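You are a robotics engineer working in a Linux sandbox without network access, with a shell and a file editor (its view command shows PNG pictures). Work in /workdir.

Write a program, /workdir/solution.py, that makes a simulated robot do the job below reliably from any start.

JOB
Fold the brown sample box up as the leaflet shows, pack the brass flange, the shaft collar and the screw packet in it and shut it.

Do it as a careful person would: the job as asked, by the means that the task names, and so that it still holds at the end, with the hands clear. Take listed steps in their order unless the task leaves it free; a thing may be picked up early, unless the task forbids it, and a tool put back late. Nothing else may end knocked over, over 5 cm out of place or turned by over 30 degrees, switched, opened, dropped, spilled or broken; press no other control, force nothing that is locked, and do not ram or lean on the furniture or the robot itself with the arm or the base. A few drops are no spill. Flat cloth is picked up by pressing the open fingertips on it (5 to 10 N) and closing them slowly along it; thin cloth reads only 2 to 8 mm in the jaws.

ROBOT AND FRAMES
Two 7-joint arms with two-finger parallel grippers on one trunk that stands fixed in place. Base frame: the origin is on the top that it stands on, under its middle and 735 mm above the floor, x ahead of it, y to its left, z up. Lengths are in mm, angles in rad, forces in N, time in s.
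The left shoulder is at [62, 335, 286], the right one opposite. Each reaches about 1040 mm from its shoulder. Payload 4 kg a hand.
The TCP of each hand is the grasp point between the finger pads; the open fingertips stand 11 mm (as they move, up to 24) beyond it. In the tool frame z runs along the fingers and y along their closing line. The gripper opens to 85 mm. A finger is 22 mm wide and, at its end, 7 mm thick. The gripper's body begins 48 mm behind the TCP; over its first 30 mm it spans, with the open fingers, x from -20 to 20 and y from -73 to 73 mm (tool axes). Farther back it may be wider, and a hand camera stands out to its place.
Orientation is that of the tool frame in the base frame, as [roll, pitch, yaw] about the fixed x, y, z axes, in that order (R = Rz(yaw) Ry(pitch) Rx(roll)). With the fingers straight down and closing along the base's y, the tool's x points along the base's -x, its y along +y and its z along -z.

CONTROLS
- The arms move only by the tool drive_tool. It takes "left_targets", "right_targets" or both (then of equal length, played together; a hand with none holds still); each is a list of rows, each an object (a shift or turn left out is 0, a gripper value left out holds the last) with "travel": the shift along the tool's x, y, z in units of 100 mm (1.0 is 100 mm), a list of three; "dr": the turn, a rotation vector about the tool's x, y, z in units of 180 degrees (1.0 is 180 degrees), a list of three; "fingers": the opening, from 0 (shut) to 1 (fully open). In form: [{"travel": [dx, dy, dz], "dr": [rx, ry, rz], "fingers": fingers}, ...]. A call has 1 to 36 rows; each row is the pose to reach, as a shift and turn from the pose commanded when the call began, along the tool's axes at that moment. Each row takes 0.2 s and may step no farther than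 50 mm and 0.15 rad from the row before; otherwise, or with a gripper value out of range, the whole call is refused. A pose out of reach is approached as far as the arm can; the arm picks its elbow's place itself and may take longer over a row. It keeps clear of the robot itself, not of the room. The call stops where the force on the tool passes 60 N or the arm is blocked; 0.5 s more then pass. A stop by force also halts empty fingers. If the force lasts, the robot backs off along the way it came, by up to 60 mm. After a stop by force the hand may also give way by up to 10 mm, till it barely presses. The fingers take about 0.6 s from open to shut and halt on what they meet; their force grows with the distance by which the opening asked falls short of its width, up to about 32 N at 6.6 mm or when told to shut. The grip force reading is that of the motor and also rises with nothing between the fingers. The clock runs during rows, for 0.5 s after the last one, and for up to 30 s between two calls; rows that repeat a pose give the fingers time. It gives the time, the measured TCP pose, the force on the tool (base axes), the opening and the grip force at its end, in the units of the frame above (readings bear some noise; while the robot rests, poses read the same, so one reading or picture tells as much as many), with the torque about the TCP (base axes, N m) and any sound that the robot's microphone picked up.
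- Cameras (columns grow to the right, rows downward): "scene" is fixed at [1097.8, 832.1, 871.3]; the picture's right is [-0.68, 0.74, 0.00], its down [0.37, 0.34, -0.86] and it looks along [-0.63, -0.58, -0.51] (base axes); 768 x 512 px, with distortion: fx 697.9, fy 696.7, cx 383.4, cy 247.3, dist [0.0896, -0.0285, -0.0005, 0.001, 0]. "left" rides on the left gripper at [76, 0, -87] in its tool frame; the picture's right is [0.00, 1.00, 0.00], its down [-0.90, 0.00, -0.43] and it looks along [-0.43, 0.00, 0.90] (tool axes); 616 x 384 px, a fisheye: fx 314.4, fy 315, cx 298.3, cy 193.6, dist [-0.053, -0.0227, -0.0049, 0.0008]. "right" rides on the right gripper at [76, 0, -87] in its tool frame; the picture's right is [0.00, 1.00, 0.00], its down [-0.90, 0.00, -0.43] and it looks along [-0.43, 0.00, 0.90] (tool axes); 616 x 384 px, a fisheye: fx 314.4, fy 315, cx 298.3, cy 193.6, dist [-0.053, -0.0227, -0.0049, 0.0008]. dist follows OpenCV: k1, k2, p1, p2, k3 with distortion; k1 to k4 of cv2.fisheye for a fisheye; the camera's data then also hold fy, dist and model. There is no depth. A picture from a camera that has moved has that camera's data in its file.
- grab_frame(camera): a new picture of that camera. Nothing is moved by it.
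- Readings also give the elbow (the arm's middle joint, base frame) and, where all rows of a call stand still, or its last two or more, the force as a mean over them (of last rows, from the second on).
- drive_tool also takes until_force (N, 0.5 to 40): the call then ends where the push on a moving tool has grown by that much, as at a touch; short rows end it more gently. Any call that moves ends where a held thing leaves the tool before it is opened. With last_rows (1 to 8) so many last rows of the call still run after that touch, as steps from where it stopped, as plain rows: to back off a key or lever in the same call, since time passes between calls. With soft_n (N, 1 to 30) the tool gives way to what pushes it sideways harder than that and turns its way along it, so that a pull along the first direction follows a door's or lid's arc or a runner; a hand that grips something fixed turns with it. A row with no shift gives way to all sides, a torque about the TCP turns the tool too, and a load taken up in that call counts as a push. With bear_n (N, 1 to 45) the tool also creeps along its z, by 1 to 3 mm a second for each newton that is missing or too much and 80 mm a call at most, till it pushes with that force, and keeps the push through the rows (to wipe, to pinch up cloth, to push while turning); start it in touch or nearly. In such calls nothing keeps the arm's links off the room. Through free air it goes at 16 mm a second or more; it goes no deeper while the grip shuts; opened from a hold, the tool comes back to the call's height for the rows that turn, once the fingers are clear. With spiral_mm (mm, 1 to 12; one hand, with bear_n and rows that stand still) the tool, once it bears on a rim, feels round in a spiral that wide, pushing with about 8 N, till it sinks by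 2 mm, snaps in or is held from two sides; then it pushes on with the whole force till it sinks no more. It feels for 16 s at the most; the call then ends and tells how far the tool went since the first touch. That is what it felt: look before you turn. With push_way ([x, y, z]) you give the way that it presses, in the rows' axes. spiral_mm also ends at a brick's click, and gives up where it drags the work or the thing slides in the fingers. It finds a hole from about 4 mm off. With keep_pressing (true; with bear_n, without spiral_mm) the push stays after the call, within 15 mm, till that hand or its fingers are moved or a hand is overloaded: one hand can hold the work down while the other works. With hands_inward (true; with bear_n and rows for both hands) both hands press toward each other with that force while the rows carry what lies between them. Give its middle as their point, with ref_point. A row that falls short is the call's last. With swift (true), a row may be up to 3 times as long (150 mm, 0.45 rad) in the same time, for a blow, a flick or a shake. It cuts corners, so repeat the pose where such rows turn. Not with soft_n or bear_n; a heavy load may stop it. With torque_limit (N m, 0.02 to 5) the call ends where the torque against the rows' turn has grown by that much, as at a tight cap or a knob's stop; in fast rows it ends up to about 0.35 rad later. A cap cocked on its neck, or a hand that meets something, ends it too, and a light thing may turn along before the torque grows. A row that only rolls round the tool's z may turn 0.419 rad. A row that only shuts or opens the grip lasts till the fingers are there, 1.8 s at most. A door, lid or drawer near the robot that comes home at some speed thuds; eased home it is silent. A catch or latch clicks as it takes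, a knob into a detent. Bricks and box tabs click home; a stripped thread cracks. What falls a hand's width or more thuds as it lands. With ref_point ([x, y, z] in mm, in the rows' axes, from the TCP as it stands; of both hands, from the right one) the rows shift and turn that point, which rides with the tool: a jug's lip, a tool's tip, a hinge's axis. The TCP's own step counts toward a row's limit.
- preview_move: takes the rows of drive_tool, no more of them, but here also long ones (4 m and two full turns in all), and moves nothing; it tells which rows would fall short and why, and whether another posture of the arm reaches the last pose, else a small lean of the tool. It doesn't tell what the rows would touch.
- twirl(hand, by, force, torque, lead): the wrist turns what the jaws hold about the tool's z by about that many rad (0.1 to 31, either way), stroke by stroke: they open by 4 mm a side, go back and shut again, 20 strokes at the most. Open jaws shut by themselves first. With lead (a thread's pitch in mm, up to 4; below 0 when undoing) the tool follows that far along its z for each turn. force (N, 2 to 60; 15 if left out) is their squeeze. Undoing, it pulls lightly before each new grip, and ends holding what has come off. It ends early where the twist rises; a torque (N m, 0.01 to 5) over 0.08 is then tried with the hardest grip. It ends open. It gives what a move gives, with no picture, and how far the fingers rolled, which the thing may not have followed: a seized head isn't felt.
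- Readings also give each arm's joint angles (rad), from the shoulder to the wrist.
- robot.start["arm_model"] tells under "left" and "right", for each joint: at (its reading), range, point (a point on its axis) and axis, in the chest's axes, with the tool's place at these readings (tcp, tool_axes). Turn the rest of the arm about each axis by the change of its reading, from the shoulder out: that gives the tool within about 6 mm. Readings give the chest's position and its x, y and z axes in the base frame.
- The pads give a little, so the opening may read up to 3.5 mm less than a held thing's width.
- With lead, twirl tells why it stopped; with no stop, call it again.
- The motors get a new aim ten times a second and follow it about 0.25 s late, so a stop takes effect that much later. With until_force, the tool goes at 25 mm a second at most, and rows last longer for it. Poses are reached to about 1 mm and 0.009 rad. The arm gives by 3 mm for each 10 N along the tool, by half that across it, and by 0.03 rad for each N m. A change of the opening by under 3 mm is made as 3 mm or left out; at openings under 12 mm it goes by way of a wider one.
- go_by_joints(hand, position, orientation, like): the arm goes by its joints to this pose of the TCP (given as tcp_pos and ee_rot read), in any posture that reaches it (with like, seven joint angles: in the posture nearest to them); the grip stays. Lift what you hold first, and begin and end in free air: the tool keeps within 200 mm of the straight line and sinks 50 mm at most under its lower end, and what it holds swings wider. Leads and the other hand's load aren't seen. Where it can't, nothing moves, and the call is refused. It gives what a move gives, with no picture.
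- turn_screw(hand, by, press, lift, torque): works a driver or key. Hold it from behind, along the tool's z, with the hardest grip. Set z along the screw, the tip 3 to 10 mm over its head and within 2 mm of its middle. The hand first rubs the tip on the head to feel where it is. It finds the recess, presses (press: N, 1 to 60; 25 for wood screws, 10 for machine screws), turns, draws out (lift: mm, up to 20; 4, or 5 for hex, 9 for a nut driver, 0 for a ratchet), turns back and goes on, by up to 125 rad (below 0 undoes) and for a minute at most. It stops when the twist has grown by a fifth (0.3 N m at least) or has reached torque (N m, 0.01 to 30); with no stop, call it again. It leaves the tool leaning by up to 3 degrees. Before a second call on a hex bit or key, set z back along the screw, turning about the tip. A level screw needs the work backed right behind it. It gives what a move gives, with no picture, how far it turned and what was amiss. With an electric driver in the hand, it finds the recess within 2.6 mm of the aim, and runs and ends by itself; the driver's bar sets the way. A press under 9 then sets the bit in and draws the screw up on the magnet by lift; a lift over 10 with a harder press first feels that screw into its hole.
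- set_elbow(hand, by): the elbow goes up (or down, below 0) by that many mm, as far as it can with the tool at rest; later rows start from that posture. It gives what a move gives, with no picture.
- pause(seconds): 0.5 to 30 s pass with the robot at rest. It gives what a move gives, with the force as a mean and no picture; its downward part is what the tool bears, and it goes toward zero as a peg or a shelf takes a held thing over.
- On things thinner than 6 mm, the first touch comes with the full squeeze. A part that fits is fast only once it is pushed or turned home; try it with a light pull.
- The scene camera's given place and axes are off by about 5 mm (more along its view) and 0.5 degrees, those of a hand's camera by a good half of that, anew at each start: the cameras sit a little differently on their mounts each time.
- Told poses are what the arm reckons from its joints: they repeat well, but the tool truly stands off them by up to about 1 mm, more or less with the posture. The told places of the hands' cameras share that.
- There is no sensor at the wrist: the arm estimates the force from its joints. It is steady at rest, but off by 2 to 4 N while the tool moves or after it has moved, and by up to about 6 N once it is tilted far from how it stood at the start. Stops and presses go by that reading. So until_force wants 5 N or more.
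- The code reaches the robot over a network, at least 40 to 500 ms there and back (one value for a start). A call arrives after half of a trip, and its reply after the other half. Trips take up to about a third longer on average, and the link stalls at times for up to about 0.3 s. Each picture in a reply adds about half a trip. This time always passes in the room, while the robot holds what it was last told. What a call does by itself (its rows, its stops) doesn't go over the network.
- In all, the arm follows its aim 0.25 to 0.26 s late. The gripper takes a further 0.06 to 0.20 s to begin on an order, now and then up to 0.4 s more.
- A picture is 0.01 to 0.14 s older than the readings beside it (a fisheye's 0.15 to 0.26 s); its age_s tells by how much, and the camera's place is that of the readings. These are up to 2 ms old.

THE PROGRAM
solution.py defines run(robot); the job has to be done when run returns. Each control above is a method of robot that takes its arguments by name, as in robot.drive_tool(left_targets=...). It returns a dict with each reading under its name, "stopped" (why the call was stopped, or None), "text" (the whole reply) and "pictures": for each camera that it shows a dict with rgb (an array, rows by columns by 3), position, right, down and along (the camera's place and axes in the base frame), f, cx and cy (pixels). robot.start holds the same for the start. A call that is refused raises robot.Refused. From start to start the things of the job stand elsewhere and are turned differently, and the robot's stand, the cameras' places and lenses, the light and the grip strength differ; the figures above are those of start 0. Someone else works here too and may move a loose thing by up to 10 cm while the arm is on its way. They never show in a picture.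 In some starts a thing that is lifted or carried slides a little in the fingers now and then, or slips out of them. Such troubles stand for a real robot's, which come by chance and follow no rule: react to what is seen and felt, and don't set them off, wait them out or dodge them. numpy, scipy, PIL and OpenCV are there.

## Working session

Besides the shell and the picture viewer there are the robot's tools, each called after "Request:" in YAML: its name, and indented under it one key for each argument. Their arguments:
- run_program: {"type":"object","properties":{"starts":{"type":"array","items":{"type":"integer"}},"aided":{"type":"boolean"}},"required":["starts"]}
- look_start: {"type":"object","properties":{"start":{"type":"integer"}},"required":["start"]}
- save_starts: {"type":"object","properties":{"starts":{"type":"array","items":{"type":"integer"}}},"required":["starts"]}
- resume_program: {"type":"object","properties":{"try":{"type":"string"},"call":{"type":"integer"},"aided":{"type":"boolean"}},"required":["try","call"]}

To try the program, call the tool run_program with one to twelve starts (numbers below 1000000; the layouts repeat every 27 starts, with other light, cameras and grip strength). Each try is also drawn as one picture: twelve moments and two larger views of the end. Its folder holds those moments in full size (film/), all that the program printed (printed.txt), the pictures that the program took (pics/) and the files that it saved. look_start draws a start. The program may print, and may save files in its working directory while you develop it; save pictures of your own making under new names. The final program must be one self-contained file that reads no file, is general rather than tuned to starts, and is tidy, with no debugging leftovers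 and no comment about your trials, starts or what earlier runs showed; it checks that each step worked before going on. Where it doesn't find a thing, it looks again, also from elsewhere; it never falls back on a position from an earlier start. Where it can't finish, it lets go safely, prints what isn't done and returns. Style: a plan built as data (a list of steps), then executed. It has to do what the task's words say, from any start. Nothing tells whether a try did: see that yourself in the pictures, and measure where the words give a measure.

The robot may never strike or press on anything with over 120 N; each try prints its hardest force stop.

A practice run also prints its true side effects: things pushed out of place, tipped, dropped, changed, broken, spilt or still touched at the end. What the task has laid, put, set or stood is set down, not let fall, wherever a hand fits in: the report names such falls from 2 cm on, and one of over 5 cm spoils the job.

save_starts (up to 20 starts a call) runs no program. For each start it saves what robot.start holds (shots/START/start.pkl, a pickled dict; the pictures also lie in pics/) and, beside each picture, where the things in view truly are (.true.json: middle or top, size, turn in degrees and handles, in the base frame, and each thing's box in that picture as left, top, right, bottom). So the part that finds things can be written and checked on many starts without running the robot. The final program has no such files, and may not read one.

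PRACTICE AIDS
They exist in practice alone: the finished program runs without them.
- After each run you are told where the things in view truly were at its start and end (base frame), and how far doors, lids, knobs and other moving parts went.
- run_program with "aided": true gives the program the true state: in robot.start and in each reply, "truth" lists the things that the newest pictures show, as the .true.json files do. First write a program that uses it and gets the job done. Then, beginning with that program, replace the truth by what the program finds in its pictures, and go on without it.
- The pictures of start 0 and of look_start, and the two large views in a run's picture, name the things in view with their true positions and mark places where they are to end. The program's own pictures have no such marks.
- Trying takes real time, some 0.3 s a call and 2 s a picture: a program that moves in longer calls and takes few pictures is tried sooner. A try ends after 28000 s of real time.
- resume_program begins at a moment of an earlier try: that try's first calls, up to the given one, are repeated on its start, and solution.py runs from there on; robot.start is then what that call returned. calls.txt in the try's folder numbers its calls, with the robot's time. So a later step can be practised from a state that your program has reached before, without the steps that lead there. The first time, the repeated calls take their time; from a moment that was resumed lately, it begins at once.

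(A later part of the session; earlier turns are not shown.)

Request:
run_program:
  starts: [113,114,115,116,117,118,119,121,122,123,124,126]
  aided: false

```text
start 113: the program ran to its end; ended at 936 s after 482 calls; force stops 0; side effects: none; picture: runs/092_start113/film.png
truly, at the start (base frame, mm): brown sample box middle [138.0, -71.0, 2.0], turned 105.0 degrees; brass flange middle [256.0, -202.0, 9.0], turned -86.0 degrees; brown sample box inside top [137.0, -72.0, 3.0], turned 105.0 degrees; shaft collar middle [173.0, -244.0, 9.0], turned 64.0 degrees; screw packet middle [225.0, 199.0, 9.0], turned -160.0 degrees; brown sample box inner wall middle [269.0, -36.0, 2.0], turned to 0.0 degrees (shut 90.0, open 0.0); brown sample box wall top middle [245.0, -43.0, 2.0], turned to -0.0 degrees (shut 90.0, open 0.0)
truly, at the end (base frame, mm): brown sample box wall top middle [243.0, 218.0, 46.0], turned to 93.1 degrees (shut 90.0, open 0.0); brown sample box front wall middle [243.0, 222.0, 24.0], turned to 89.4 degrees (shut 90.0, open 0.0); folded blue t-shirt middle [168.0, 814.0, 29.0], turned 91.0 degrees; brown sample box lid flap middle [242.0, 210.0, 27.0], turned to 86.2 degrees (shut 90.0, open 0.0)
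truly, parts that move: brown sample box inner wall turns from 90 (shut) to 0 (open) degrees: 0 at the start, 0 to 132.2 on the way, 86 at the end; brown sample box wall top turns from 90 (shut) to 0 (open) degrees: -0 at the start, -0 to 95.8 on the way, 93.1 at the end; brown sample box right front ear turns from 90 (shut) to 0 (open) degrees: -0 at the start, -36.8 to 166.5 on the way, 89.6 at the end; brown sample box front wall turns from 90 (shut) to 0 (open) degrees: -0 at the start, -0.2 to 90.7 on the way, 89.4 at the end; brown sample box right side turns from 90 (shut) to 0 (open) degrees: -0 at the start, -0 to 148.5 on the way, 89.8 at the end; brown sample box left front ear turns from 90 (shut) to 0 (open) degrees: -0 at the start, -58.9 to 166.4 on the way, 89.6 at the end; brown sample box left side turns from 90 (shut) to 0 (open) degrees: -0 at the start, -0 to 154.5 on the way, 90.2 at the end; brown sample box left back ear turns from 90 (shut) to 0 (open) degrees: 0 at the start, -58.9 to 168.4 on the way, 87.1 at the end
Trying to fold the right side: the right hand was stopped: stopped in row 5 (right hand): the held thing left the tool; the commanded pose is now the measured one.
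Trying to pack the brass flange: the right hand was stopped: stopped in row 8 (right hand): the held thing left the tool; the commanded pose is now the measured one.
The box is folded, packed and shut.

start 114: the program ran to its end; ended at 1052 s after 459 calls; force stops 1, the hardest at 60 N; side effects: none; picture: runs/092_start114/film.png
truly, at the start (base frame, mm): brown sample box middle [181.0, 64.0, 2.0], turned 82.0 degrees; brass flange middle [194.0, -85.0, 9.0], turned -107.0 degrees; brown sample box inside top [179.0, 64.0, 3.0], turned 82.0 degrees; shaft collar middle [86.0, -210.0, 9.0], turned 151.0 degrees; screw packet middle [244.0, 263.0, 9.0], turned -117.0 degrees; brown sample box right front ear middle [280.0, 150.0, 2.0], turned to -0.0 degrees (shut 90.0, open 0.0); brown sample box left front ear middle [253.0, -46.0, 2.0], turned to -0.0 degrees (shut 90.0, open 0.0); brown sample box inner wall middle [315.0, 45.0, 2.0], turned to 0.0 degrees (shut 90.0, open 0.0); brown sample box wall top middle [290.0, 49.0, 2.0], turned to -0.0 degrees (shut 90.0, open 0.0); brown sample box right side middle [194.0, 162.0, 2.0], turned to -0.0 degrees (shut 90.0, open 0.0); brown sample box front wall middle [264.0, 52.0, 2.0], turned to -0.0 degrees (shut 90.0, open 0.0); brown sample box left side middle [167.0, -34.0, 2.0], turned to -0.0 degrees (shut 90.0, open 0.0)
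truly, at the end (base frame, mm): brown sample box middle [241.0, -162.0, 2.0], turned 3.0 degrees; brown sample box inside top [241.0, -160.0, 3.0], turned 3.0 degrees; brown sample box wall top middle [244.0, -220.0, 46.0], turned to 93.0 degrees (shut 90.0, open 0.0); brown sample box front wall middle [245.0, -224.0, 24.0], turned to 89.4 degrees (shut 90.0, open 0.0); brown sample box inner wall middle [244.0, -216.0, 24.0], turned to 86.1 degrees (shut 90.0, open 0.0); brown sample box lid flap middle [244.0, -212.0, 28.0], turned to 86.7 degrees (shut 90.0, open 0.0)
truly, parts that move: brown sample box right front ear turns from 90 (shut) to 0 (open) degrees: -0 at the start, -57.7 to 166.5 on the way, 89.6 at the end; brown sample box left front ear turns from 90 (shut) to 0 (open) degrees: -0 at the start, -35.8 to 166.6 on the way, 89.6 at the end; brown sample box inner wall turns from 90 (shut) to 0 (open) degrees: 0 at the start, -2.6 to 124.2 on the way, 86.1 at the end; brown sample box wall top turns from 90 (shut) to 0 (open) degrees: -0 at the start, -0 to 95.8 on the way, 93 at the end; brown sample box right side turns from 90 (shut) to 0 (open) degrees: -0 at the start, -0 to 154.2 on the way, 90.2 at the end; brown sample box front wall turns from 90 (shut) to 0 (open) degrees: -0 at the start, -0 to 90.7 on the way, 89.4 at the end; brown sample box left side turns from 90 (shut) to 0 (open) degrees: -0 at the start, -0 to 148.3 on the way, 89.8 at the end; brown sample box right back ear turns from 90 (shut) to 0 (open) degrees: 0 at the start, -57.7 to 164.7 on the way, 87.3 at the end
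Trying to fold the right back ear: the left hand was stopped: stopped in row 6 (right hand): the force on the tool passed its limit at 60 N (the readings are from after the stop); the commanded pose is now the measured one.
Trying to pack the brass flange: the brass flange is not rightly in the fingers.
The box is folded, packed and shut.

start 115: the program ran to its end; ended at 1024 s after 464 calls; force stops 0; side effects: none; picture: runs/092_start115/film.png
truly, at the start (base frame, mm): brown sample box middle [147.0, 6.0, 2.0], turned 65.0 degrees; brass flange middle [101.0, -209.0, 9.0], turned 139.0 degrees; brown sample box inside top [145.0, 7.0, 3.0], turned 65.0 degrees; shaft collar middle [204.0, -166.0, 9.0], turned 90.0 degrees; screw packet middle [182.0, 304.0, 9.0], turned -94.0 degrees; brown sample box inner wall middle [269.0, -52.0, 2.0], turned to -0.0 degrees (shut 90.0, open 0.0); brown sample box right front ear middle [268.0, 59.0, 2.0], turned to -0.0 degrees (shut 90.0, open 0.0); brown sample box wall top middle [246.0, -41.0, 2.0], turned to -0.0 degrees (shut 90.0, open 0.0); brown sample box left front ear middle [183.0, -120.0, 2.0], turned to -0.0 degrees (shut 90.0, open 0.0); brown sample box front wall middle [223.0, -30.0, 2.0], turned to -0.0 degrees (shut 90.0, open 0.0); brown sample box right side middle [189.0, 96.0, 2.0], turned to -0.0 degrees (shut 90.0, open 0.0)
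truly, at the end (base frame, mm): brown sample box middle [123.0, -99.0, 2.0], turned -62.0 degrees; brown sample box inside top [124.0, -98.0, 3.0], turned -62.0 degrees
truly, parts that move: brown sample box inner wall turns from 90 (shut) to 0 (open) degrees: -0 at the start, -1.2 to 109.7 on the way, 85.9 at the end; brown sample box right front ear turns from 90 (shut) to 0 (open) degrees: -0 at the start, -62.8 to 167.7 on the way, 89.6 at the end; brown sample box wall top turns from 90 (shut) to 0 (open) degrees: -0 at the start, -0 to 95.8 on the way, 93.2 at the end; brown sample box left front ear turns from 90 (shut) to 0 (open) degrees: -0 at the start, -56.8 to 168.3 on the way, 89.6 at the end; brown sample box front wall turns from 90 (shut) to 0 (open) degrees: -0 at the start, -0.1 to 90.6 on the way, 89.4 at the end; brown sample box right side turns from 90 (shut) to 0 (open) degrees: -0 at the start, -0 to 155.7 on the way, 90 at the end; brown sample box right back ear turns from 90 (shut) to 0 (open) degrees: 0 at the start, -62.8 to 166.3 on the way, 89.4 at the end; brown sample box back wall turns from 90 (shut) to 0 (open) degrees: -0 at the start, -1.4 to 89.6 on the way, 87.2 at the end
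The box is folded, packed and shut.

start 116: the program ran to its end; ended at 842 s after 437 calls; force stops 0; side effects: none; picture: runs/092_start116/film.png
truly, at the start (base frame, mm): brown sample box middle [204.0, -133.0, 2.0], turned 116.0 degrees; brass flange middle [309.0, -309.0, 9.0], turned 55.0 degrees; brown sample box inside top [203.0, -134.0, 3.0], turned 116.0 degrees; shaft collar middle [211.0, -305.0, 9.0], turned 28.0 degrees; screw packet middle [282.0, 153.0, 9.0], turned -96.0 degrees; brown sample box inner wall middle [327.0, -75.0, 2.0], turned to 0.0 degrees (shut 90.0, open 0.0); brown sample box wall top middle [304.0, -86.0, 2.0], turned to -0.0 degrees (shut 90.0, open 0.0); brown sample box front wall middle [280.0, -97.0, 2.0], turned to -0.0 degrees (shut 90.0, open 0.0); brown sample box left front ear middle [325.0, -185.0, 2.0], turned to -0.0 degrees (shut 90.0, open 0.0); brown sample box right front ear middle [240.0, -7.0, 2.0], turned to -0.0 degrees (shut 90.0, open 0.0); brown sample box left side middle [247.0, -223.0, 2.0], turned to -0.0 degrees (shut 90.0, open 0.0); brown sample box right side middle [162.0, -44.0, 2.0], turned to -0.0 degrees (shut 90.0, open 0.0); brown sample box back wall middle [128.0, -170.0, 2.0], turned to -0.0 degrees (shut 90.0, open 0.0); brown sample box left back ear middle [172.0, -259.0, 2.0], turned to 0.0 degrees (shut 90.0, open 0.0); brown sample box right back ear middle [86.0, -80.0, 2.0], turned to 0.0 degrees (shut 90.0, open 0.0); brown sample box lid middle [57.0, -204.0, 2.0], turned to -0.0 degrees (shut 90.0, open 0.0)
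truly, at the end (base frame, mm): brown sample box middle [261.0, 161.0, 2.0], turned 176.0 degrees; folded blue t-shirt middle [218.0, 714.0, 29.0], turned 91.0 degrees; brown sample box wall top middle [266.0, 219.0, 46.0], turned to 93.0 degrees (shut 90.0, open 0.0); brown sample box front wall middle [266.0, 222.0, 24.0], turned to 89.4 degrees (shut 90.0, open 0.0); brown sample box lid flap middle [265.0, 211.0, 29.0], turned to 87.0 degrees (shut 90.0, open 0.0)
truly, parts that move: brown sample box inner wall turns from 90 (shut) to 0 (open) degrees: 0 at the start, -1.5 to 131.3 on the way, 86.1 at the end; brown sample box wall top turns from 90 (shut) to 0 (open) degrees: -0 at the start, -0 to 95.8 on the way, 93 at the end; brown sample box front wall turns from 90 (shut) to 0 (open) degrees: -0 at the start, -0.2 to 90.7 on the way, 89.4 at the end; brown sample box left front ear turns from 90 (shut) to 0 (open) degrees: -0 at the start, -65.2 to 167.3 on the way, 89.6 at the end; brown sample box right front ear turns from 90 (shut) to 0 (open) degrees: -0 at the start, -42.3 to 166.7 on the way, 89.6 at the end; brown sample box left side turns from 90 (shut) to 0 (open) degrees: -0 at the start, -0 to 156.5 on the way, 90.3 at the end; brown sample box right side turns from 90 (shut) to 0 (open) degrees: -0 at the start, -0 to 149.9 on the way, 89.9 at the end; brown sample box back wall turns from 90 (shut) to 0 (open) degrees: -0 at the start, -1.2 to 90 on the way, 87.1 at the end
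The box is folded, packed and shut.

start 117: the program ran to its end; ended at 914 s after 473 calls; force stops 0; side effects: none; picture: runs/092_start117/film.png
truly, at the start (base frame, mm): brown sample box middle [155.0, 114.0, 2.0], turned 99.0 degrees; brass flange middle [104.0, -68.0, 9.0], turned -118.0 degrees; brown sample box inside top [154.0, 113.0, 3.0], turned 99.0 degrees; shaft collar middle [92.0, -152.0, 9.0], turned 25.0 degrees; screw packet middle [243.0, 309.0, 9.0], turned -20.0 degrees; brown sample box left front ear middle [257.0, 30.0, 2.0], turned to -0.0 degrees (shut 90.0, open 0.0); brown sample box inner wall middle [289.0, 136.0, 2.0], turned to -0.0 degrees (shut 90.0, open 0.0); brown sample box wall top middle [264.0, 132.0, 2.0], turned to -0.0 degrees (shut 90.0, open 0.0); brown sample box front wall middle [238.0, 128.0, 2.0], turned to -0.0 degrees (shut 90.0, open 0.0); brown sample box left side middle [172.0, 16.0, 2.0], turned to -0.0 degrees (shut 90.0, open 0.0); brown sample box right front ear middle [225.0, 226.0, 2.0], turned to -0.0 degrees (shut 90.0, open 0.0); brown sample box left back ear middle [89.0, 2.0, 2.0], turned to 0.0 degrees (shut 90.0, open 0.0); brown sample box right side middle [139.0, 212.0, 2.0], turned to -0.0 degrees (shut 90.0, open 0.0)
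truly, at the end (base frame, mm): brown sample box middle [121.0, -99.0, 2.0], turned -64.0 degrees; brown sample box inside top [123.0, -98.0, 3.0], turned -64.0 degrees
truly, parts that move: brown sample box left front ear turns from 90 (shut) to 0 (open) degrees: -0 at the start, -49.8 to 164.9 on the way, 89.6 at the end; brown sample box inner wall turns from 90 (shut) to 0 (open) degrees: -0 at the start, -2.1 to 129.3 on the way, 86.1 at the end; brown sample box wall top turns from 90 (shut) to 0 (open) degrees: -0 at the start, -0 to 95.8 on the way, 93 at the end; brown sample box front wall turns from 90 (shut) to 0 (open) degrees: -0 at the start, -0.1 to 90.8 on the way, 89.4 at the end; brown sample box left side turns from 90 (shut) to 0 (open) degrees: -0 at the start, -0 to 151.9 on the way, 90 at the end; brown sample box right front ear turns from 90 (shut) to 0 (open) degrees: -0 at the start, -58.6 to 163.7 on the way, 89.6 at the end; brown sample box left back ear turns from 90 (shut) to 0 (open) degrees: 0 at the start, -49.8 to 165 on the way, 89.4 at the end; brown sample box right side turns from 90 (shut) to 0 (open) degrees: -0 at the start, -0 to 154.4 on the way, 89.7 at the end
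The box is folded, packed and shut.

start 118: the program ran to its end; ended at 1046 s after 465 calls; force stops 0; side effects: none; picture: runs/092_start118/film.png
truly, at the start (base frame, mm): brown sample box middle [170.0, -23.0, 2.0], turned 117.0 degrees; brass flange middle [177.0, -236.0, 9.0], turned 18.0 degrees; brown sample box inside top [168.0, -24.0, 3.0], turned 117.0 degrees; shaft collar middle [44.0, -241.0, 9.0], turned 72.0 degrees; screw packet middle [155.0, 224.0, 9.0], turned 149.0 degrees; brown sample box left front ear middle [292.0, -71.0, 2.0], turned to -0.0 degrees (shut 90.0, open 0.0); brown sample box inner wall middle [291.0, 39.0, 2.0], turned to -0.0 degrees (shut 90.0, open 0.0); brown sample box wall top middle [268.0, 27.0, 2.0], turned to -0.0 degrees (shut 90.0, open 0.0); brown sample box front wall middle [245.0, 16.0, 2.0], turned to -0.0 degrees (shut 90.0, open 0.0); brown sample box left side middle [215.0, -111.0, 2.0], turned to -0.0 degrees (shut 90.0, open 0.0)
truly, at the end (base frame, mm): brown sample box middle [119.0, -99.0, 2.0], turned -63.0 degrees; brown sample box inside top [121.0, -98.0, 3.0], turned -63.0 degrees; folded blue t-shirt middle [118.0, 764.0, 29.0], turned 91.0 degrees
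truly, parts that move: brown sample box left front ear turns from 90 (shut) to 0 (open) degrees: -0 at the start, -53.3 to 166.9 on the way, 89.6 at the end; brown sample box inner wall turns from 90 (shut) to 0 (open) degrees: -0 at the start, -0.3 to 134.8 on the way, 86.5 at the end; brown sample box wall top turns from 90 (shut) to 0 (open) degrees: -0 at the start, -0 to 95.8 on the way, 92.6 at the end; brown sample box front wall turns from 90 (shut) to 0 (open) degrees: -0 at the start, -0 to 90.8 on the way, 89.4 at the end; brown sample box left side turns from 90 (shut) to 0 (open) degrees: -0 at the start, -0 to 152.9 on the way, 91.5 at the end; brown sample box right front ear turns from 90 (shut) to 0 (open) degrees: -0 at the start, -58.9 to 164.8 on the way, 89.6 at the end; brown sample box right side turns from 90 (shut) to 0 (open) degrees: -0 at the start, -0 to 154.5 on the way, 89.9 at the end; brown sample box right back ear turns from 90 (shut) to 0 (open) degrees: 0 at the start, -58.9 to 165.3 on the way, 89.4 at the end
Trying to fold the right side: the screw packet is not rightly in the fingers.
The box is folded, packed and shut.

start 119: the program ran to its end; ended at 919 s after 447 calls; force stops 0; side effects: none; picture: runs/092_start119/film.png
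truly, at the start (base frame, mm): brown sample box middle [156.0, 25.0, 2.0], turned 55.0 degrees; brass flange middle [90.0, -173.0, 9.0], turned -165.0 degrees; brown sample box inside top [155.0, 26.0, 3.0], turned 55.0 degrees; shaft collar middle [191.0, -219.0, 9.0], turned 92.0 degrees; screw packet middle [161.0, 295.0, 9.0], turned -165.0 degrees; brown sample box inner wall middle [267.0, -54.0, 2.0], turned to -0.0 degrees (shut 90.0, open 0.0); brown sample box wall top middle [246.0, -39.0, 2.0], turned to -0.0 degrees (shut 90.0, open 0.0); brown sample box right front ear middle [284.0, 55.0, 2.0], turned to -0.0 degrees (shut 90.0, open 0.0); brown sample box front wall middle [225.0, -24.0, 2.0], turned to -0.0 degrees (shut 90.0, open 0.0); brown sample box left front ear middle [170.0, -106.0, 2.0], turned to -0.0 degrees (shut 90.0, open 0.0); brown sample box right side middle [214.0, 106.0, 2.0], turned to -0.0 degrees (shut 90.0, open 0.0); brown sample box right back ear middle [145.0, 154.0, 2.0], turned to 0.0 degrees (shut 90.0, open 0.0); brown sample box left side middle [99.0, -56.0, 2.0], turned to -0.0 degrees (shut 90.0, open 0.0)
truly, at the end (base frame, mm): brown sample box middle [120.0, -99.0, 2.0], turned -63.0 degrees; brown sample box inside top [121.0, -99.0, 3.0], turned -63.0 degrees
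truly, parts that move: brown sample box inner wall turns from 90 (shut) to 0 (open) degrees: -0 at the start, -2 to 126 on the way, 86.3 at the end; brown sample box wall top turns from 90 (shut) to 0 (open) degrees: -0 at the start, -0 to 95.8 on the way, 92.8 at the end; brown sample box right front ear turns from 90 (shut) to 0 (open) degrees: -0 at the start, -65.7 to 165.8 on the way, 89.6 at the end; brown sample box front wall turns from 90 (shut) to 0 (open) degrees: -0 at the start, -0 to 90.7 on the way, 89.4 at the end; brown sample box left front ear turns from 90 (shut) to 0 (open) degrees: -0 at the start, -55.5 to 167.9 on the way, 89.6 at the end; brown sample box right side turns from 90 (shut) to 0 (open) degrees: -0 at the start, -0 to 156.6 on the way, 89.7 at the end; brown sample box right back ear turns from 90 (shut) to 0 (open) degrees: 0 at the start, -65.7 to 165.8 on the way, 89.4 at the end; brown sample box left side turns from 90 (shut) to 0 (open) degrees: -0 at the start, -0 to 153.5 on the way, 91.5 at the end
The box is folded, packed and shut.

start 121: the program ran to its end; ended at 994 s after 472 calls; force stops 0; side effects: none; picture: runs/092_start121/film.png
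truly, at the start (base frame, mm): brown sample box middle [193.0, 44.0, 2.0], turned 75.0 degrees; brass flange middle [202.0, -171.0, 9.0], turned -125.0 degrees; brown sample box inside top [191.0, 44.0, 3.0], turned 75.0 degrees; shaft collar middle [33.0, -203.0, 9.0], turned 30.0 degrees; screw packet middle [211.0, 239.0, 9.0], turned 147.0 degrees; brown sample box right front ear middle [303.0, 116.0, 2.0], turned to -0.0 degrees (shut 90.0, open 0.0); brown sample box inner wall middle [324.0, 8.0, 2.0], turned to -0.0 degrees (shut 90.0, open 0.0); brown sample box wall top middle [299.0, 15.0, 2.0], turned to -0.0 degrees (shut 90.0, open 0.0); brown sample box front wall middle [274.0, 21.0, 2.0], turned to -0.0 degrees (shut 90.0, open 0.0); brown sample box right side middle [219.0, 139.0, 2.0], turned to -0.0 degrees (shut 90.0, open 0.0); brown sample box left front ear middle [250.0, -75.0, 2.0], turned to -0.0 degrees (shut 90.0, open 0.0); brown sample box right back ear middle [139.0, 161.0, 2.0], turned to 0.0 degrees (shut 90.0, open 0.0); brown sample box left side middle [167.0, -52.0, 2.0], turned to -0.0 degrees (shut 90.0, open 0.0); brown sample box back wall middle [112.0, 66.0, 2.0], turned to -0.0 degrees (shut 90.0, open 0.0)
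truly, at the end (base frame, mm): brown sample box wall top middle [243.0, 219.0, 46.0], turned to 92.9 degrees (shut 90.0, open 0.0); brown sample box front wall middle [243.0, 222.0, 24.0], turned to 89.4 degrees (shut 90.0, open 0.0); folded blue t-shirt middle [168.0, 814.0, 29.0], turned 91.0 degrees; brown sample box lid flap middle [243.0, 211.0, 28.0], turned to 86.5 degrees (shut 90.0, open 0.0)
truly, parts that move: brown sample box right front ear turns from 90 (shut) to 0 (open) degrees: -0 at the start, -52.4 to 166.1 on the way, 89.6 at the end; brown sample box inner wall turns from 90 (shut) to 0 (open) degrees: -0 at the start, -2.8 to 129.5 on the way, 86.1 at the end; brown sample box wall top turns from 90 (shut) to 0 (open) degrees: -0 at the start, -0 to 95.8 on the way, 92.9 at the end; brown sample box front wall turns from 90 (shut) to 0 (open) degrees: -0 at the start, -0 to 90.7 on the way, 89.4 at the end; brown sample box right side turns from 90 (shut) to 0 (open) degrees: -0 at the start, -0 to 152.6 on the way, 90.5 at the end; brown sample box left front ear turns from 90 (shut) to 0 (open) degrees: -0 at the start, -57.3 to 167.5 on the way, 89.6 at the end; brown sample box right back ear turns from 90 (shut) to 0 (open) degrees: 0 at the start, -52.3 to 165.6 on the way, 89.4 at the end; brown sample box left side turns from 90 (shut) to 0 (open) degrees: -0 at the start, -0 to 154 on the way, 89.9 at the end
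Trying to fold the left side: the shaft collar is not rightly in the fingers.
The box is folded, packed and shut.

start 122: the program ran to its end; ended at 1003 s after 469 calls; force stops 0; side effects: none; picture: runs/092_start122/film.png
truly, at the start (base frame, mm): brown sample box middle [211.0, 14.0, 2.0], turned 83.0 degrees; brass flange middle [303.0, -251.0, 9.0], turned 180.0 degrees; brown sample box inside top [209.0, 14.0, 3.0], turned 83.0 degrees; shaft collar middle [155.0, -135.0, 9.0], turned -57.0 degrees; screw packet middle [175.0, 335.0, 9.0], turned 123.0 degrees; brown sample box right front ear middle [309.0, 102.0, 2.0], turned to -0.0 degrees (shut 90.0, open 0.0); brown sample box inner wall middle [345.0, -2.0, 2.0], turned to -0.0 degrees (shut 90.0, open 0.0); brown sample box left front ear middle [285.0, -94.0, 2.0], turned to -0.0 degrees (shut 90.0, open 0.0); brown sample box wall top middle [320.0, 1.0, 2.0], turned to -0.0 degrees (shut 90.0, open 0.0); brown sample box front wall middle [294.0, 4.0, 2.0], turned to -0.0 degrees (shut 90.0, open 0.0); brown sample box right side middle [222.0, 113.0, 2.0], turned to -0.0 degrees (shut 90.0, open 0.0); brown sample box left side middle [199.0, -84.0, 2.0], turned to -0.0 degrees (shut 90.0, open 0.0); brown sample box left back ear middle [116.0, -74.0, 2.0], turned to 0.0 degrees (shut 90.0, open 0.0)
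truly, at the end (base frame, mm): brown sample box wall top middle [243.0, 220.0, 46.0], turned to 93.0 degrees (shut 90.0, open 0.0); brown sample box front wall middle [243.0, 223.0, 24.0], turned to 89.4 degrees (shut 90.0, open 0.0); brown sample box lid flap middle [242.0, 211.0, 29.0], turned to 87.0 degrees (shut 90.0, open 0.0); brown sample box inner wall middle [242.0, 216.0, 24.0], turned to 86.1 degrees (shut 90.0, open 0.0)
truly, parts that move: brown sample box right front ear turns from 90 (shut) to 0 (open) degrees: -0 at the start, -52.8 to 167.1 on the way, 89.6 at the end; brown sample box inner wall turns from 90 (shut) to 0 (open) degrees: -0 at the start, -2.1 to 109.9 on the way, 86.1 at the end; brown sample box left front ear turns from 90 (shut) to 0 (open) degrees: -0 at the start, -57 to 166 on the way, 89.6 at the end; brown sample box wall top turns from 90 (shut) to 0 (open) degrees: -0 at the start, -0 to 95.8 on the way, 93 at the end; brown sample box front wall turns from 90 (shut) to 0 (open) degrees: -0 at the start, -0 to 90.6 on the way, 89.4 at the end; brown sample box right side turns from 90 (shut) to 0 (open) degrees: -0 at the start, -0 to 152.7 on the way, 90.8 at the end; brown sample box left side turns from 90 (shut) to 0 (open) degrees: -0 at the start, -0 to 153.9 on the way, 89.9 at the end; brown sample box left back ear turns from 90 (shut) to 0 (open) degrees: 0 at the start, -56.9 to 164.9 on the way, 87.5 at the end
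Trying to fold the right side: the right hand was stopped: stopped in row 10 (right hand): the held thing left the tool; the commanded pose is now the measured one.
The box is folded, packed and shut.

start 123: the program ran to its end; ended at 1085 s after 499 calls; force stops 0; side effects: none; picture: runs/092_start123/film.png
truly, at the start (base frame, mm): brown sample box middle [180.0, 85.0, 2.0], turned -64.0 degrees; brass flange middle [43.0, 232.0, 9.0], turned 139.0 degrees; brown sample box inside top [182.0, 86.0, 3.0], turned -64.0 degrees; shaft collar middle [143.0, 271.0, 9.0], turned -152.0 degrees; screw packet middle [43.0, -165.0, 9.0], turned 161.0 degrees; brown sample box right lid wing middle [368.0, 79.0, 2.0], turned to 0.0 degrees (shut 90.0, open 0.0); brown sample box right back ear middle [299.0, 33.0, 2.0], turned to 0.0 degrees (shut 90.0, open 0.0); brown sample box right side middle [224.0, -4.0, 2.0], turned to -0.0 degrees (shut 90.0, open 0.0); brown sample box lid middle [327.0, 157.0, 2.0], turned to -0.0 degrees (shut 90.0, open 0.0); brown sample box back wall middle [256.0, 122.0, 2.0], turned to -0.0 degrees (shut 90.0, open 0.0); brown sample box lid flap middle [393.0, 190.0, 2.0], turned to 0.0 degrees (shut 90.0, open 0.0); brown sample box right front ear middle [146.0, -42.0, 2.0], turned to -0.0 degrees (shut 90.0, open 0.0); brown sample box left lid wing middle [290.0, 238.0, 2.0], turned to 0.0 degrees (shut 90.0, open 0.0); leaflet middle [390.0, -322.0, 133.0], turned -89.0 degrees; brown sample box left back ear middle [212.0, 211.0, 2.0], turned to 0.0 degrees (shut 90.0, open 0.0); brown sample box front wall middle [105.0, 48.0, 2.0], turned to -0.0 degrees (shut 90.0, open 0.0)
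truly, at the end (base frame, mm): brown sample box middle [141.0, 102.0, 2.0], turned -74.0 degrees; brown sample box inside top [143.0, 103.0, 3.0], turned -74.0 degrees; leaflet middle [390.0, -322.0, 133.0], turned -89.0 degrees
truly, parts that move: brown sample box right lid wing turns from 90 (shut) to 0 (open) degrees: 0 at the start, 0 to 165 on the way, 90.2 at the end; brown sample box right back ear turns from 90 (shut) to 0 (open) degrees: 0 at the start, -62.3 to 164.5 on the way, 89.4 at the end; brown sample box right side turns from 90 (shut) to 0 (open) degrees: -0 at the start, -0 to 155.6 on the way, 91.4 at the end; brown sample box lid turns from 90 (shut) to 0 (open) degrees: -0 at the start, -0.1 to 96.3 on the way, 92.6 at the end; brown sample box back wall turns from 90 (shut) to 0 (open) degrees: -0 at the start, -0.2 to 88.5 on the way, 87.1 at the end; brown sample box lid flap turns from 90 (shut) to 0 (open) degrees: 0 at the start, 0 to 138.1 on the way, 86.9 at the end; brown sample box right front ear turns from 90 (shut) to 0 (open) degrees: -0 at the start, -62.4 to 167.5 on the way, 89.6 at the end; brown sample box left lid wing turns from 90 (shut) to 0 (open) degrees: 0 at the start, 0 to 167.2 on the way, 90.8 at the end
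The box is folded, packed and shut.

start 124: the program ran to its end; ended at 1446 s after 548 calls; force stops 0; side effects: none; picture: runs/092_start124/film.png
truly, at the start (base frame, mm): brown sample box middle [149.0, 122.0, 2.0], turned 91.0 degrees; brass flange middle [89.0, -27.0, 9.0], turned -172.0 degrees; brown sample box inside top [147.0, 122.0, 3.0], turned 91.0 degrees; shaft collar middle [17.0, -191.0, 9.0], turned -44.0 degrees; screw packet middle [171.0, 336.0, 9.0], turned 13.0 degrees; brown sample box inner wall middle [284.0, 124.0, 2.0], turned to -0.0 degrees (shut 90.0, open 0.0); brown sample box left front ear middle [237.0, 24.0, 2.0], turned to -0.0 degrees (shut 90.0, open 0.0); brown sample box wall top middle [259.0, 124.0, 2.0], turned to -0.0 degrees (shut 90.0, open 0.0); brown sample box front wall middle [233.0, 123.0, 2.0], turned to -0.0 degrees (shut 90.0, open 0.0); brown sample box left side middle [150.0, 23.0, 2.0], turned to -0.0 degrees (shut 90.0, open 0.0); brown sample box right front ear middle [234.0, 222.0, 2.0], turned to -0.0 degrees (shut 90.0, open 0.0); brown sample box right side middle [147.0, 221.0, 2.0], turned to -0.0 degrees (shut 90.0, open 0.0); brown sample box left back ear middle [66.0, 22.0, 2.0], turned to 0.0 degrees (shut 90.0, open 0.0); brown sample box back wall middle [64.0, 121.0, 2.0], turned to -0.0 degrees (shut 90.0, open 0.0); brown sample box right back ear middle [64.0, 220.0, 2.0], turned to 0.0 degrees (shut 90.0, open 0.0)
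truly, at the end (base frame, mm): brown sample box middle [119.0, 100.0, 2.0], turned -117.0 degrees
truly, parts that move: brown sample box inner wall turns from 90 (shut) to 0 (open) degrees: -0 at the start, -0.1 to 125.2 on the way, 86.5 at the end; brown sample box left front ear turns from 90 (shut) to 0 (open) degrees: -0 at the start, -65.2 to 166.1 on the way, 89.6 at the end; brown sample box wall top turns from 90 (shut) to 0 (open) degrees: -0 at the start, -0 to 95.8 on the way, 92.6 at the end; brown sample box front wall turns from 90 (shut) to 0 (open) degrees: -0 at the start, -0.1 to 90.7 on the way, 89.4 at the end; brown sample box left side turns from 90 (shut) to 0 (open) degrees: -0 at the start, -0 to 156.5 on the way, 89.9 at the end; brown sample box right front ear turns from 90 (shut) to 0 (open) degrees: -0 at the start, -60.8 to 167.2 on the way, 89.6 at the end; brown sample box right side turns from 90 (shut) to 0 (open) degrees: -0 at the start, -0 to 155.1 on the way, 91.6 at the end; brown sample box left back ear turns from 90 (shut) to 0 (open) degrees: 0 at the start, -65.1 to 165.6 on the way, 89.4 at the end
Trying to fold the left side: no free way for the right hand.
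Trying to fold the left side: the right hand was stopped: stopped in row 6 (right hand): the held thing left the tool; the commanded pose is now the measured one.
The box is folded, packed and shut.

start 126: the program ran to its end; ended at 1080 s after 485 calls; force stops 0; side effects: none; picture: runs/092_start126/film.png
truly, at the start (base frame, mm): brown sample box middle [167.0, -32.0, 2.0], turned -94.0 degrees; brass flange middle [112.0, 118.0, 9.0], turned 113.0 degrees; brown sample box inside top [169.0, -32.0, 3.0], turned -94.0 degrees; shaft collar middle [292.0, 191.0, 9.0], turned -118.0 degrees; screw packet middle [99.0, -224.0, 9.0], turned -67.0 degrees; brown sample box left lid wing middle [339.0, 44.0, 2.0], turned to 0.0 degrees (shut 90.0, open 0.0); brown sample box lid flap middle [404.0, -49.0, 2.0], turned to 0.0 degrees (shut 90.0, open 0.0); brown sample box left back ear middle [258.0, 60.0, 2.0], turned to 0.0 degrees (shut 90.0, open 0.0); brown sample box lid middle [330.0, -44.0, 2.0], turned to -0.0 degrees (shut 90.0, open 0.0); brown sample box back wall middle [251.0, -38.0, 2.0], turned to -0.0 degrees (shut 90.0, open 0.0); brown sample box right lid wing middle [326.0, -132.0, 2.0], turned to 0.0 degrees (shut 90.0, open 0.0); brown sample box left side middle [174.0, 67.0, 2.0], turned to -0.0 degrees (shut 90.0, open 0.0); leaflet middle [361.0, -432.0, 133.0], turned -82.0 degrees; brown sample box right back ear middle [243.0, -137.0, 2.0], turned to 0.0 degrees (shut 90.0, open 0.0); brown sample box left front ear middle [88.0, 73.0, 2.0], turned to -0.0 degrees (shut 90.0, open 0.0); brown sample box right side middle [160.0, -131.0, 2.0], turned to -0.0 degrees (shut 90.0, open 0.0)
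truly, at the end (base frame, mm): leaflet middle [361.0, -432.0, 133.0], turned -82.0 degrees; brown sample box wall top middle [285.0, 239.0, 46.0], turned to 93.2 degrees (shut 90.0, open 0.0); brown sample box front wall middle [286.0, 242.0, 24.0], turned to 89.4 degrees (shut 90.0, open 0.0); brown sample box lid flap middle [285.0, 230.0, 28.0], turned to 86.6 degrees (shut 90.0, open 0.0)
truly, parts that move: brown sample box left lid wing turns from 90 (shut) to 0 (open) degrees: 0 at the start, 0 to 167.3 on the way, 91.8 at the end; brown sample box lid flap turns from 90 (shut) to 0 (open) degrees: 0 at the start, -0.1 to 136.7 on the way, 86.6 at the end; brown sample box left back ear turns from 90 (shut) to 0 (open) degrees: 0 at the start, -57.2 to 165.3 on the way, 89.4 at the end; brown sample box lid turns from 90 (shut) to 0 (open) degrees: -0 at the start, -0.1 to 92.9 on the way, 92.9 at the end; brown sample box back wall turns from 90 (shut) to 0 (open) degrees: -0 at the start, -0.9 to 89.7 on the way, 87.2 at the end; brown sample box right lid wing turns from 90 (shut) to 0 (open) degrees: 0 at the start, 0 to 165.6 on the way, 90.5 at the end; brown sample box left side turns from 90 (shut) to 0 (open) degrees: -0 at the start, -0 to 154 on the way, 91.5 at the end; brown sample box right back ear turns from 90 (shut) to 0 (open) degrees: 0 at the start, -61.5 to 165.5 on the way, 89.4 at the end
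The box is folded, packed and shut.
```

```bash
cd /workdir; ls runs/092_start113 runs/092_start113/film; ls runs/092_start113/pics | tail -8; ls runs/092_start113/pics | wc -l; tail -5 runs/092_start113/calls.txt; cat runs/092_start113/pics/$(ls runs/092_start113/pics | grep json | tail -1) | head -c 700
```

```text
runs/092_start113:
calls.txt
film
film.png
pics
printed.txt
solution.py

runs/092_start113/film:
00_0s.png
01_31s.png
02_71s.png
03_124s.png
04_158s.png
05_204s.png
06_282s.png
07_374s.png
08_469s.png
09_584s.png
10_768s.png
11_936s.png
505_right.json
505_right.png
508_right.json
508_right.png
525_left.json
525_left.png
526_right.json
526_right.png
248
478 925.7 s pause
479 925.8 s grab_frame
480 926.0 s grab_frame
481 929.9 s drive_tool
482 935.7 s drive_tool
{"position": [180.7, 235.9, 276.3], "right": [0.967, -0.0064, 0.2547], "down": [-0.1164, -0.9002, 0.4196], "along": [0.2266, -0.4354, -0.8712], "f": 314.4, "cx": 298.3, "cy": 193.6, "fy": 315.0, "dist": [-0.053, -0.0227, -0.0049, 0.0008], "model": "fisheye", "age_s": 0.193}
```

```bash
cd /workdir; cat > my/chk.py <<'E'
import sys,glob,cv2,numpy as np,os
runs=sorted(glob.glob(f'/workdir/runs/{sys.argv[1]}_start*'))
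def strip(d):
    P=sorted(glob.glob(d+'/pics/*.png'),key=lambda p:int(os.path.basename(p).split('_')[0]))
    ims=[cv2.imread(P[i]) for i in (-5,-4,-2,-1)]
    ims=[cv2.resize(i[:,40:-40],None,fx=.8,fy=.8,interpolation=cv2.INTER_AREA) for i in ims]
    cv2.putText(ims[0],d.split('start')[1],(5,22),0,.8,(0,255,255),2)
    return np.hstack(ims)
for k in range(0,len(runs),4):
    cv2.imwrite(f'/workdir/my/chk{k//4}.png',np.vstack([strip(d) for d in runs[k:k+4]]))
E
python my/chk.py 092
```

```text
(no output)
```

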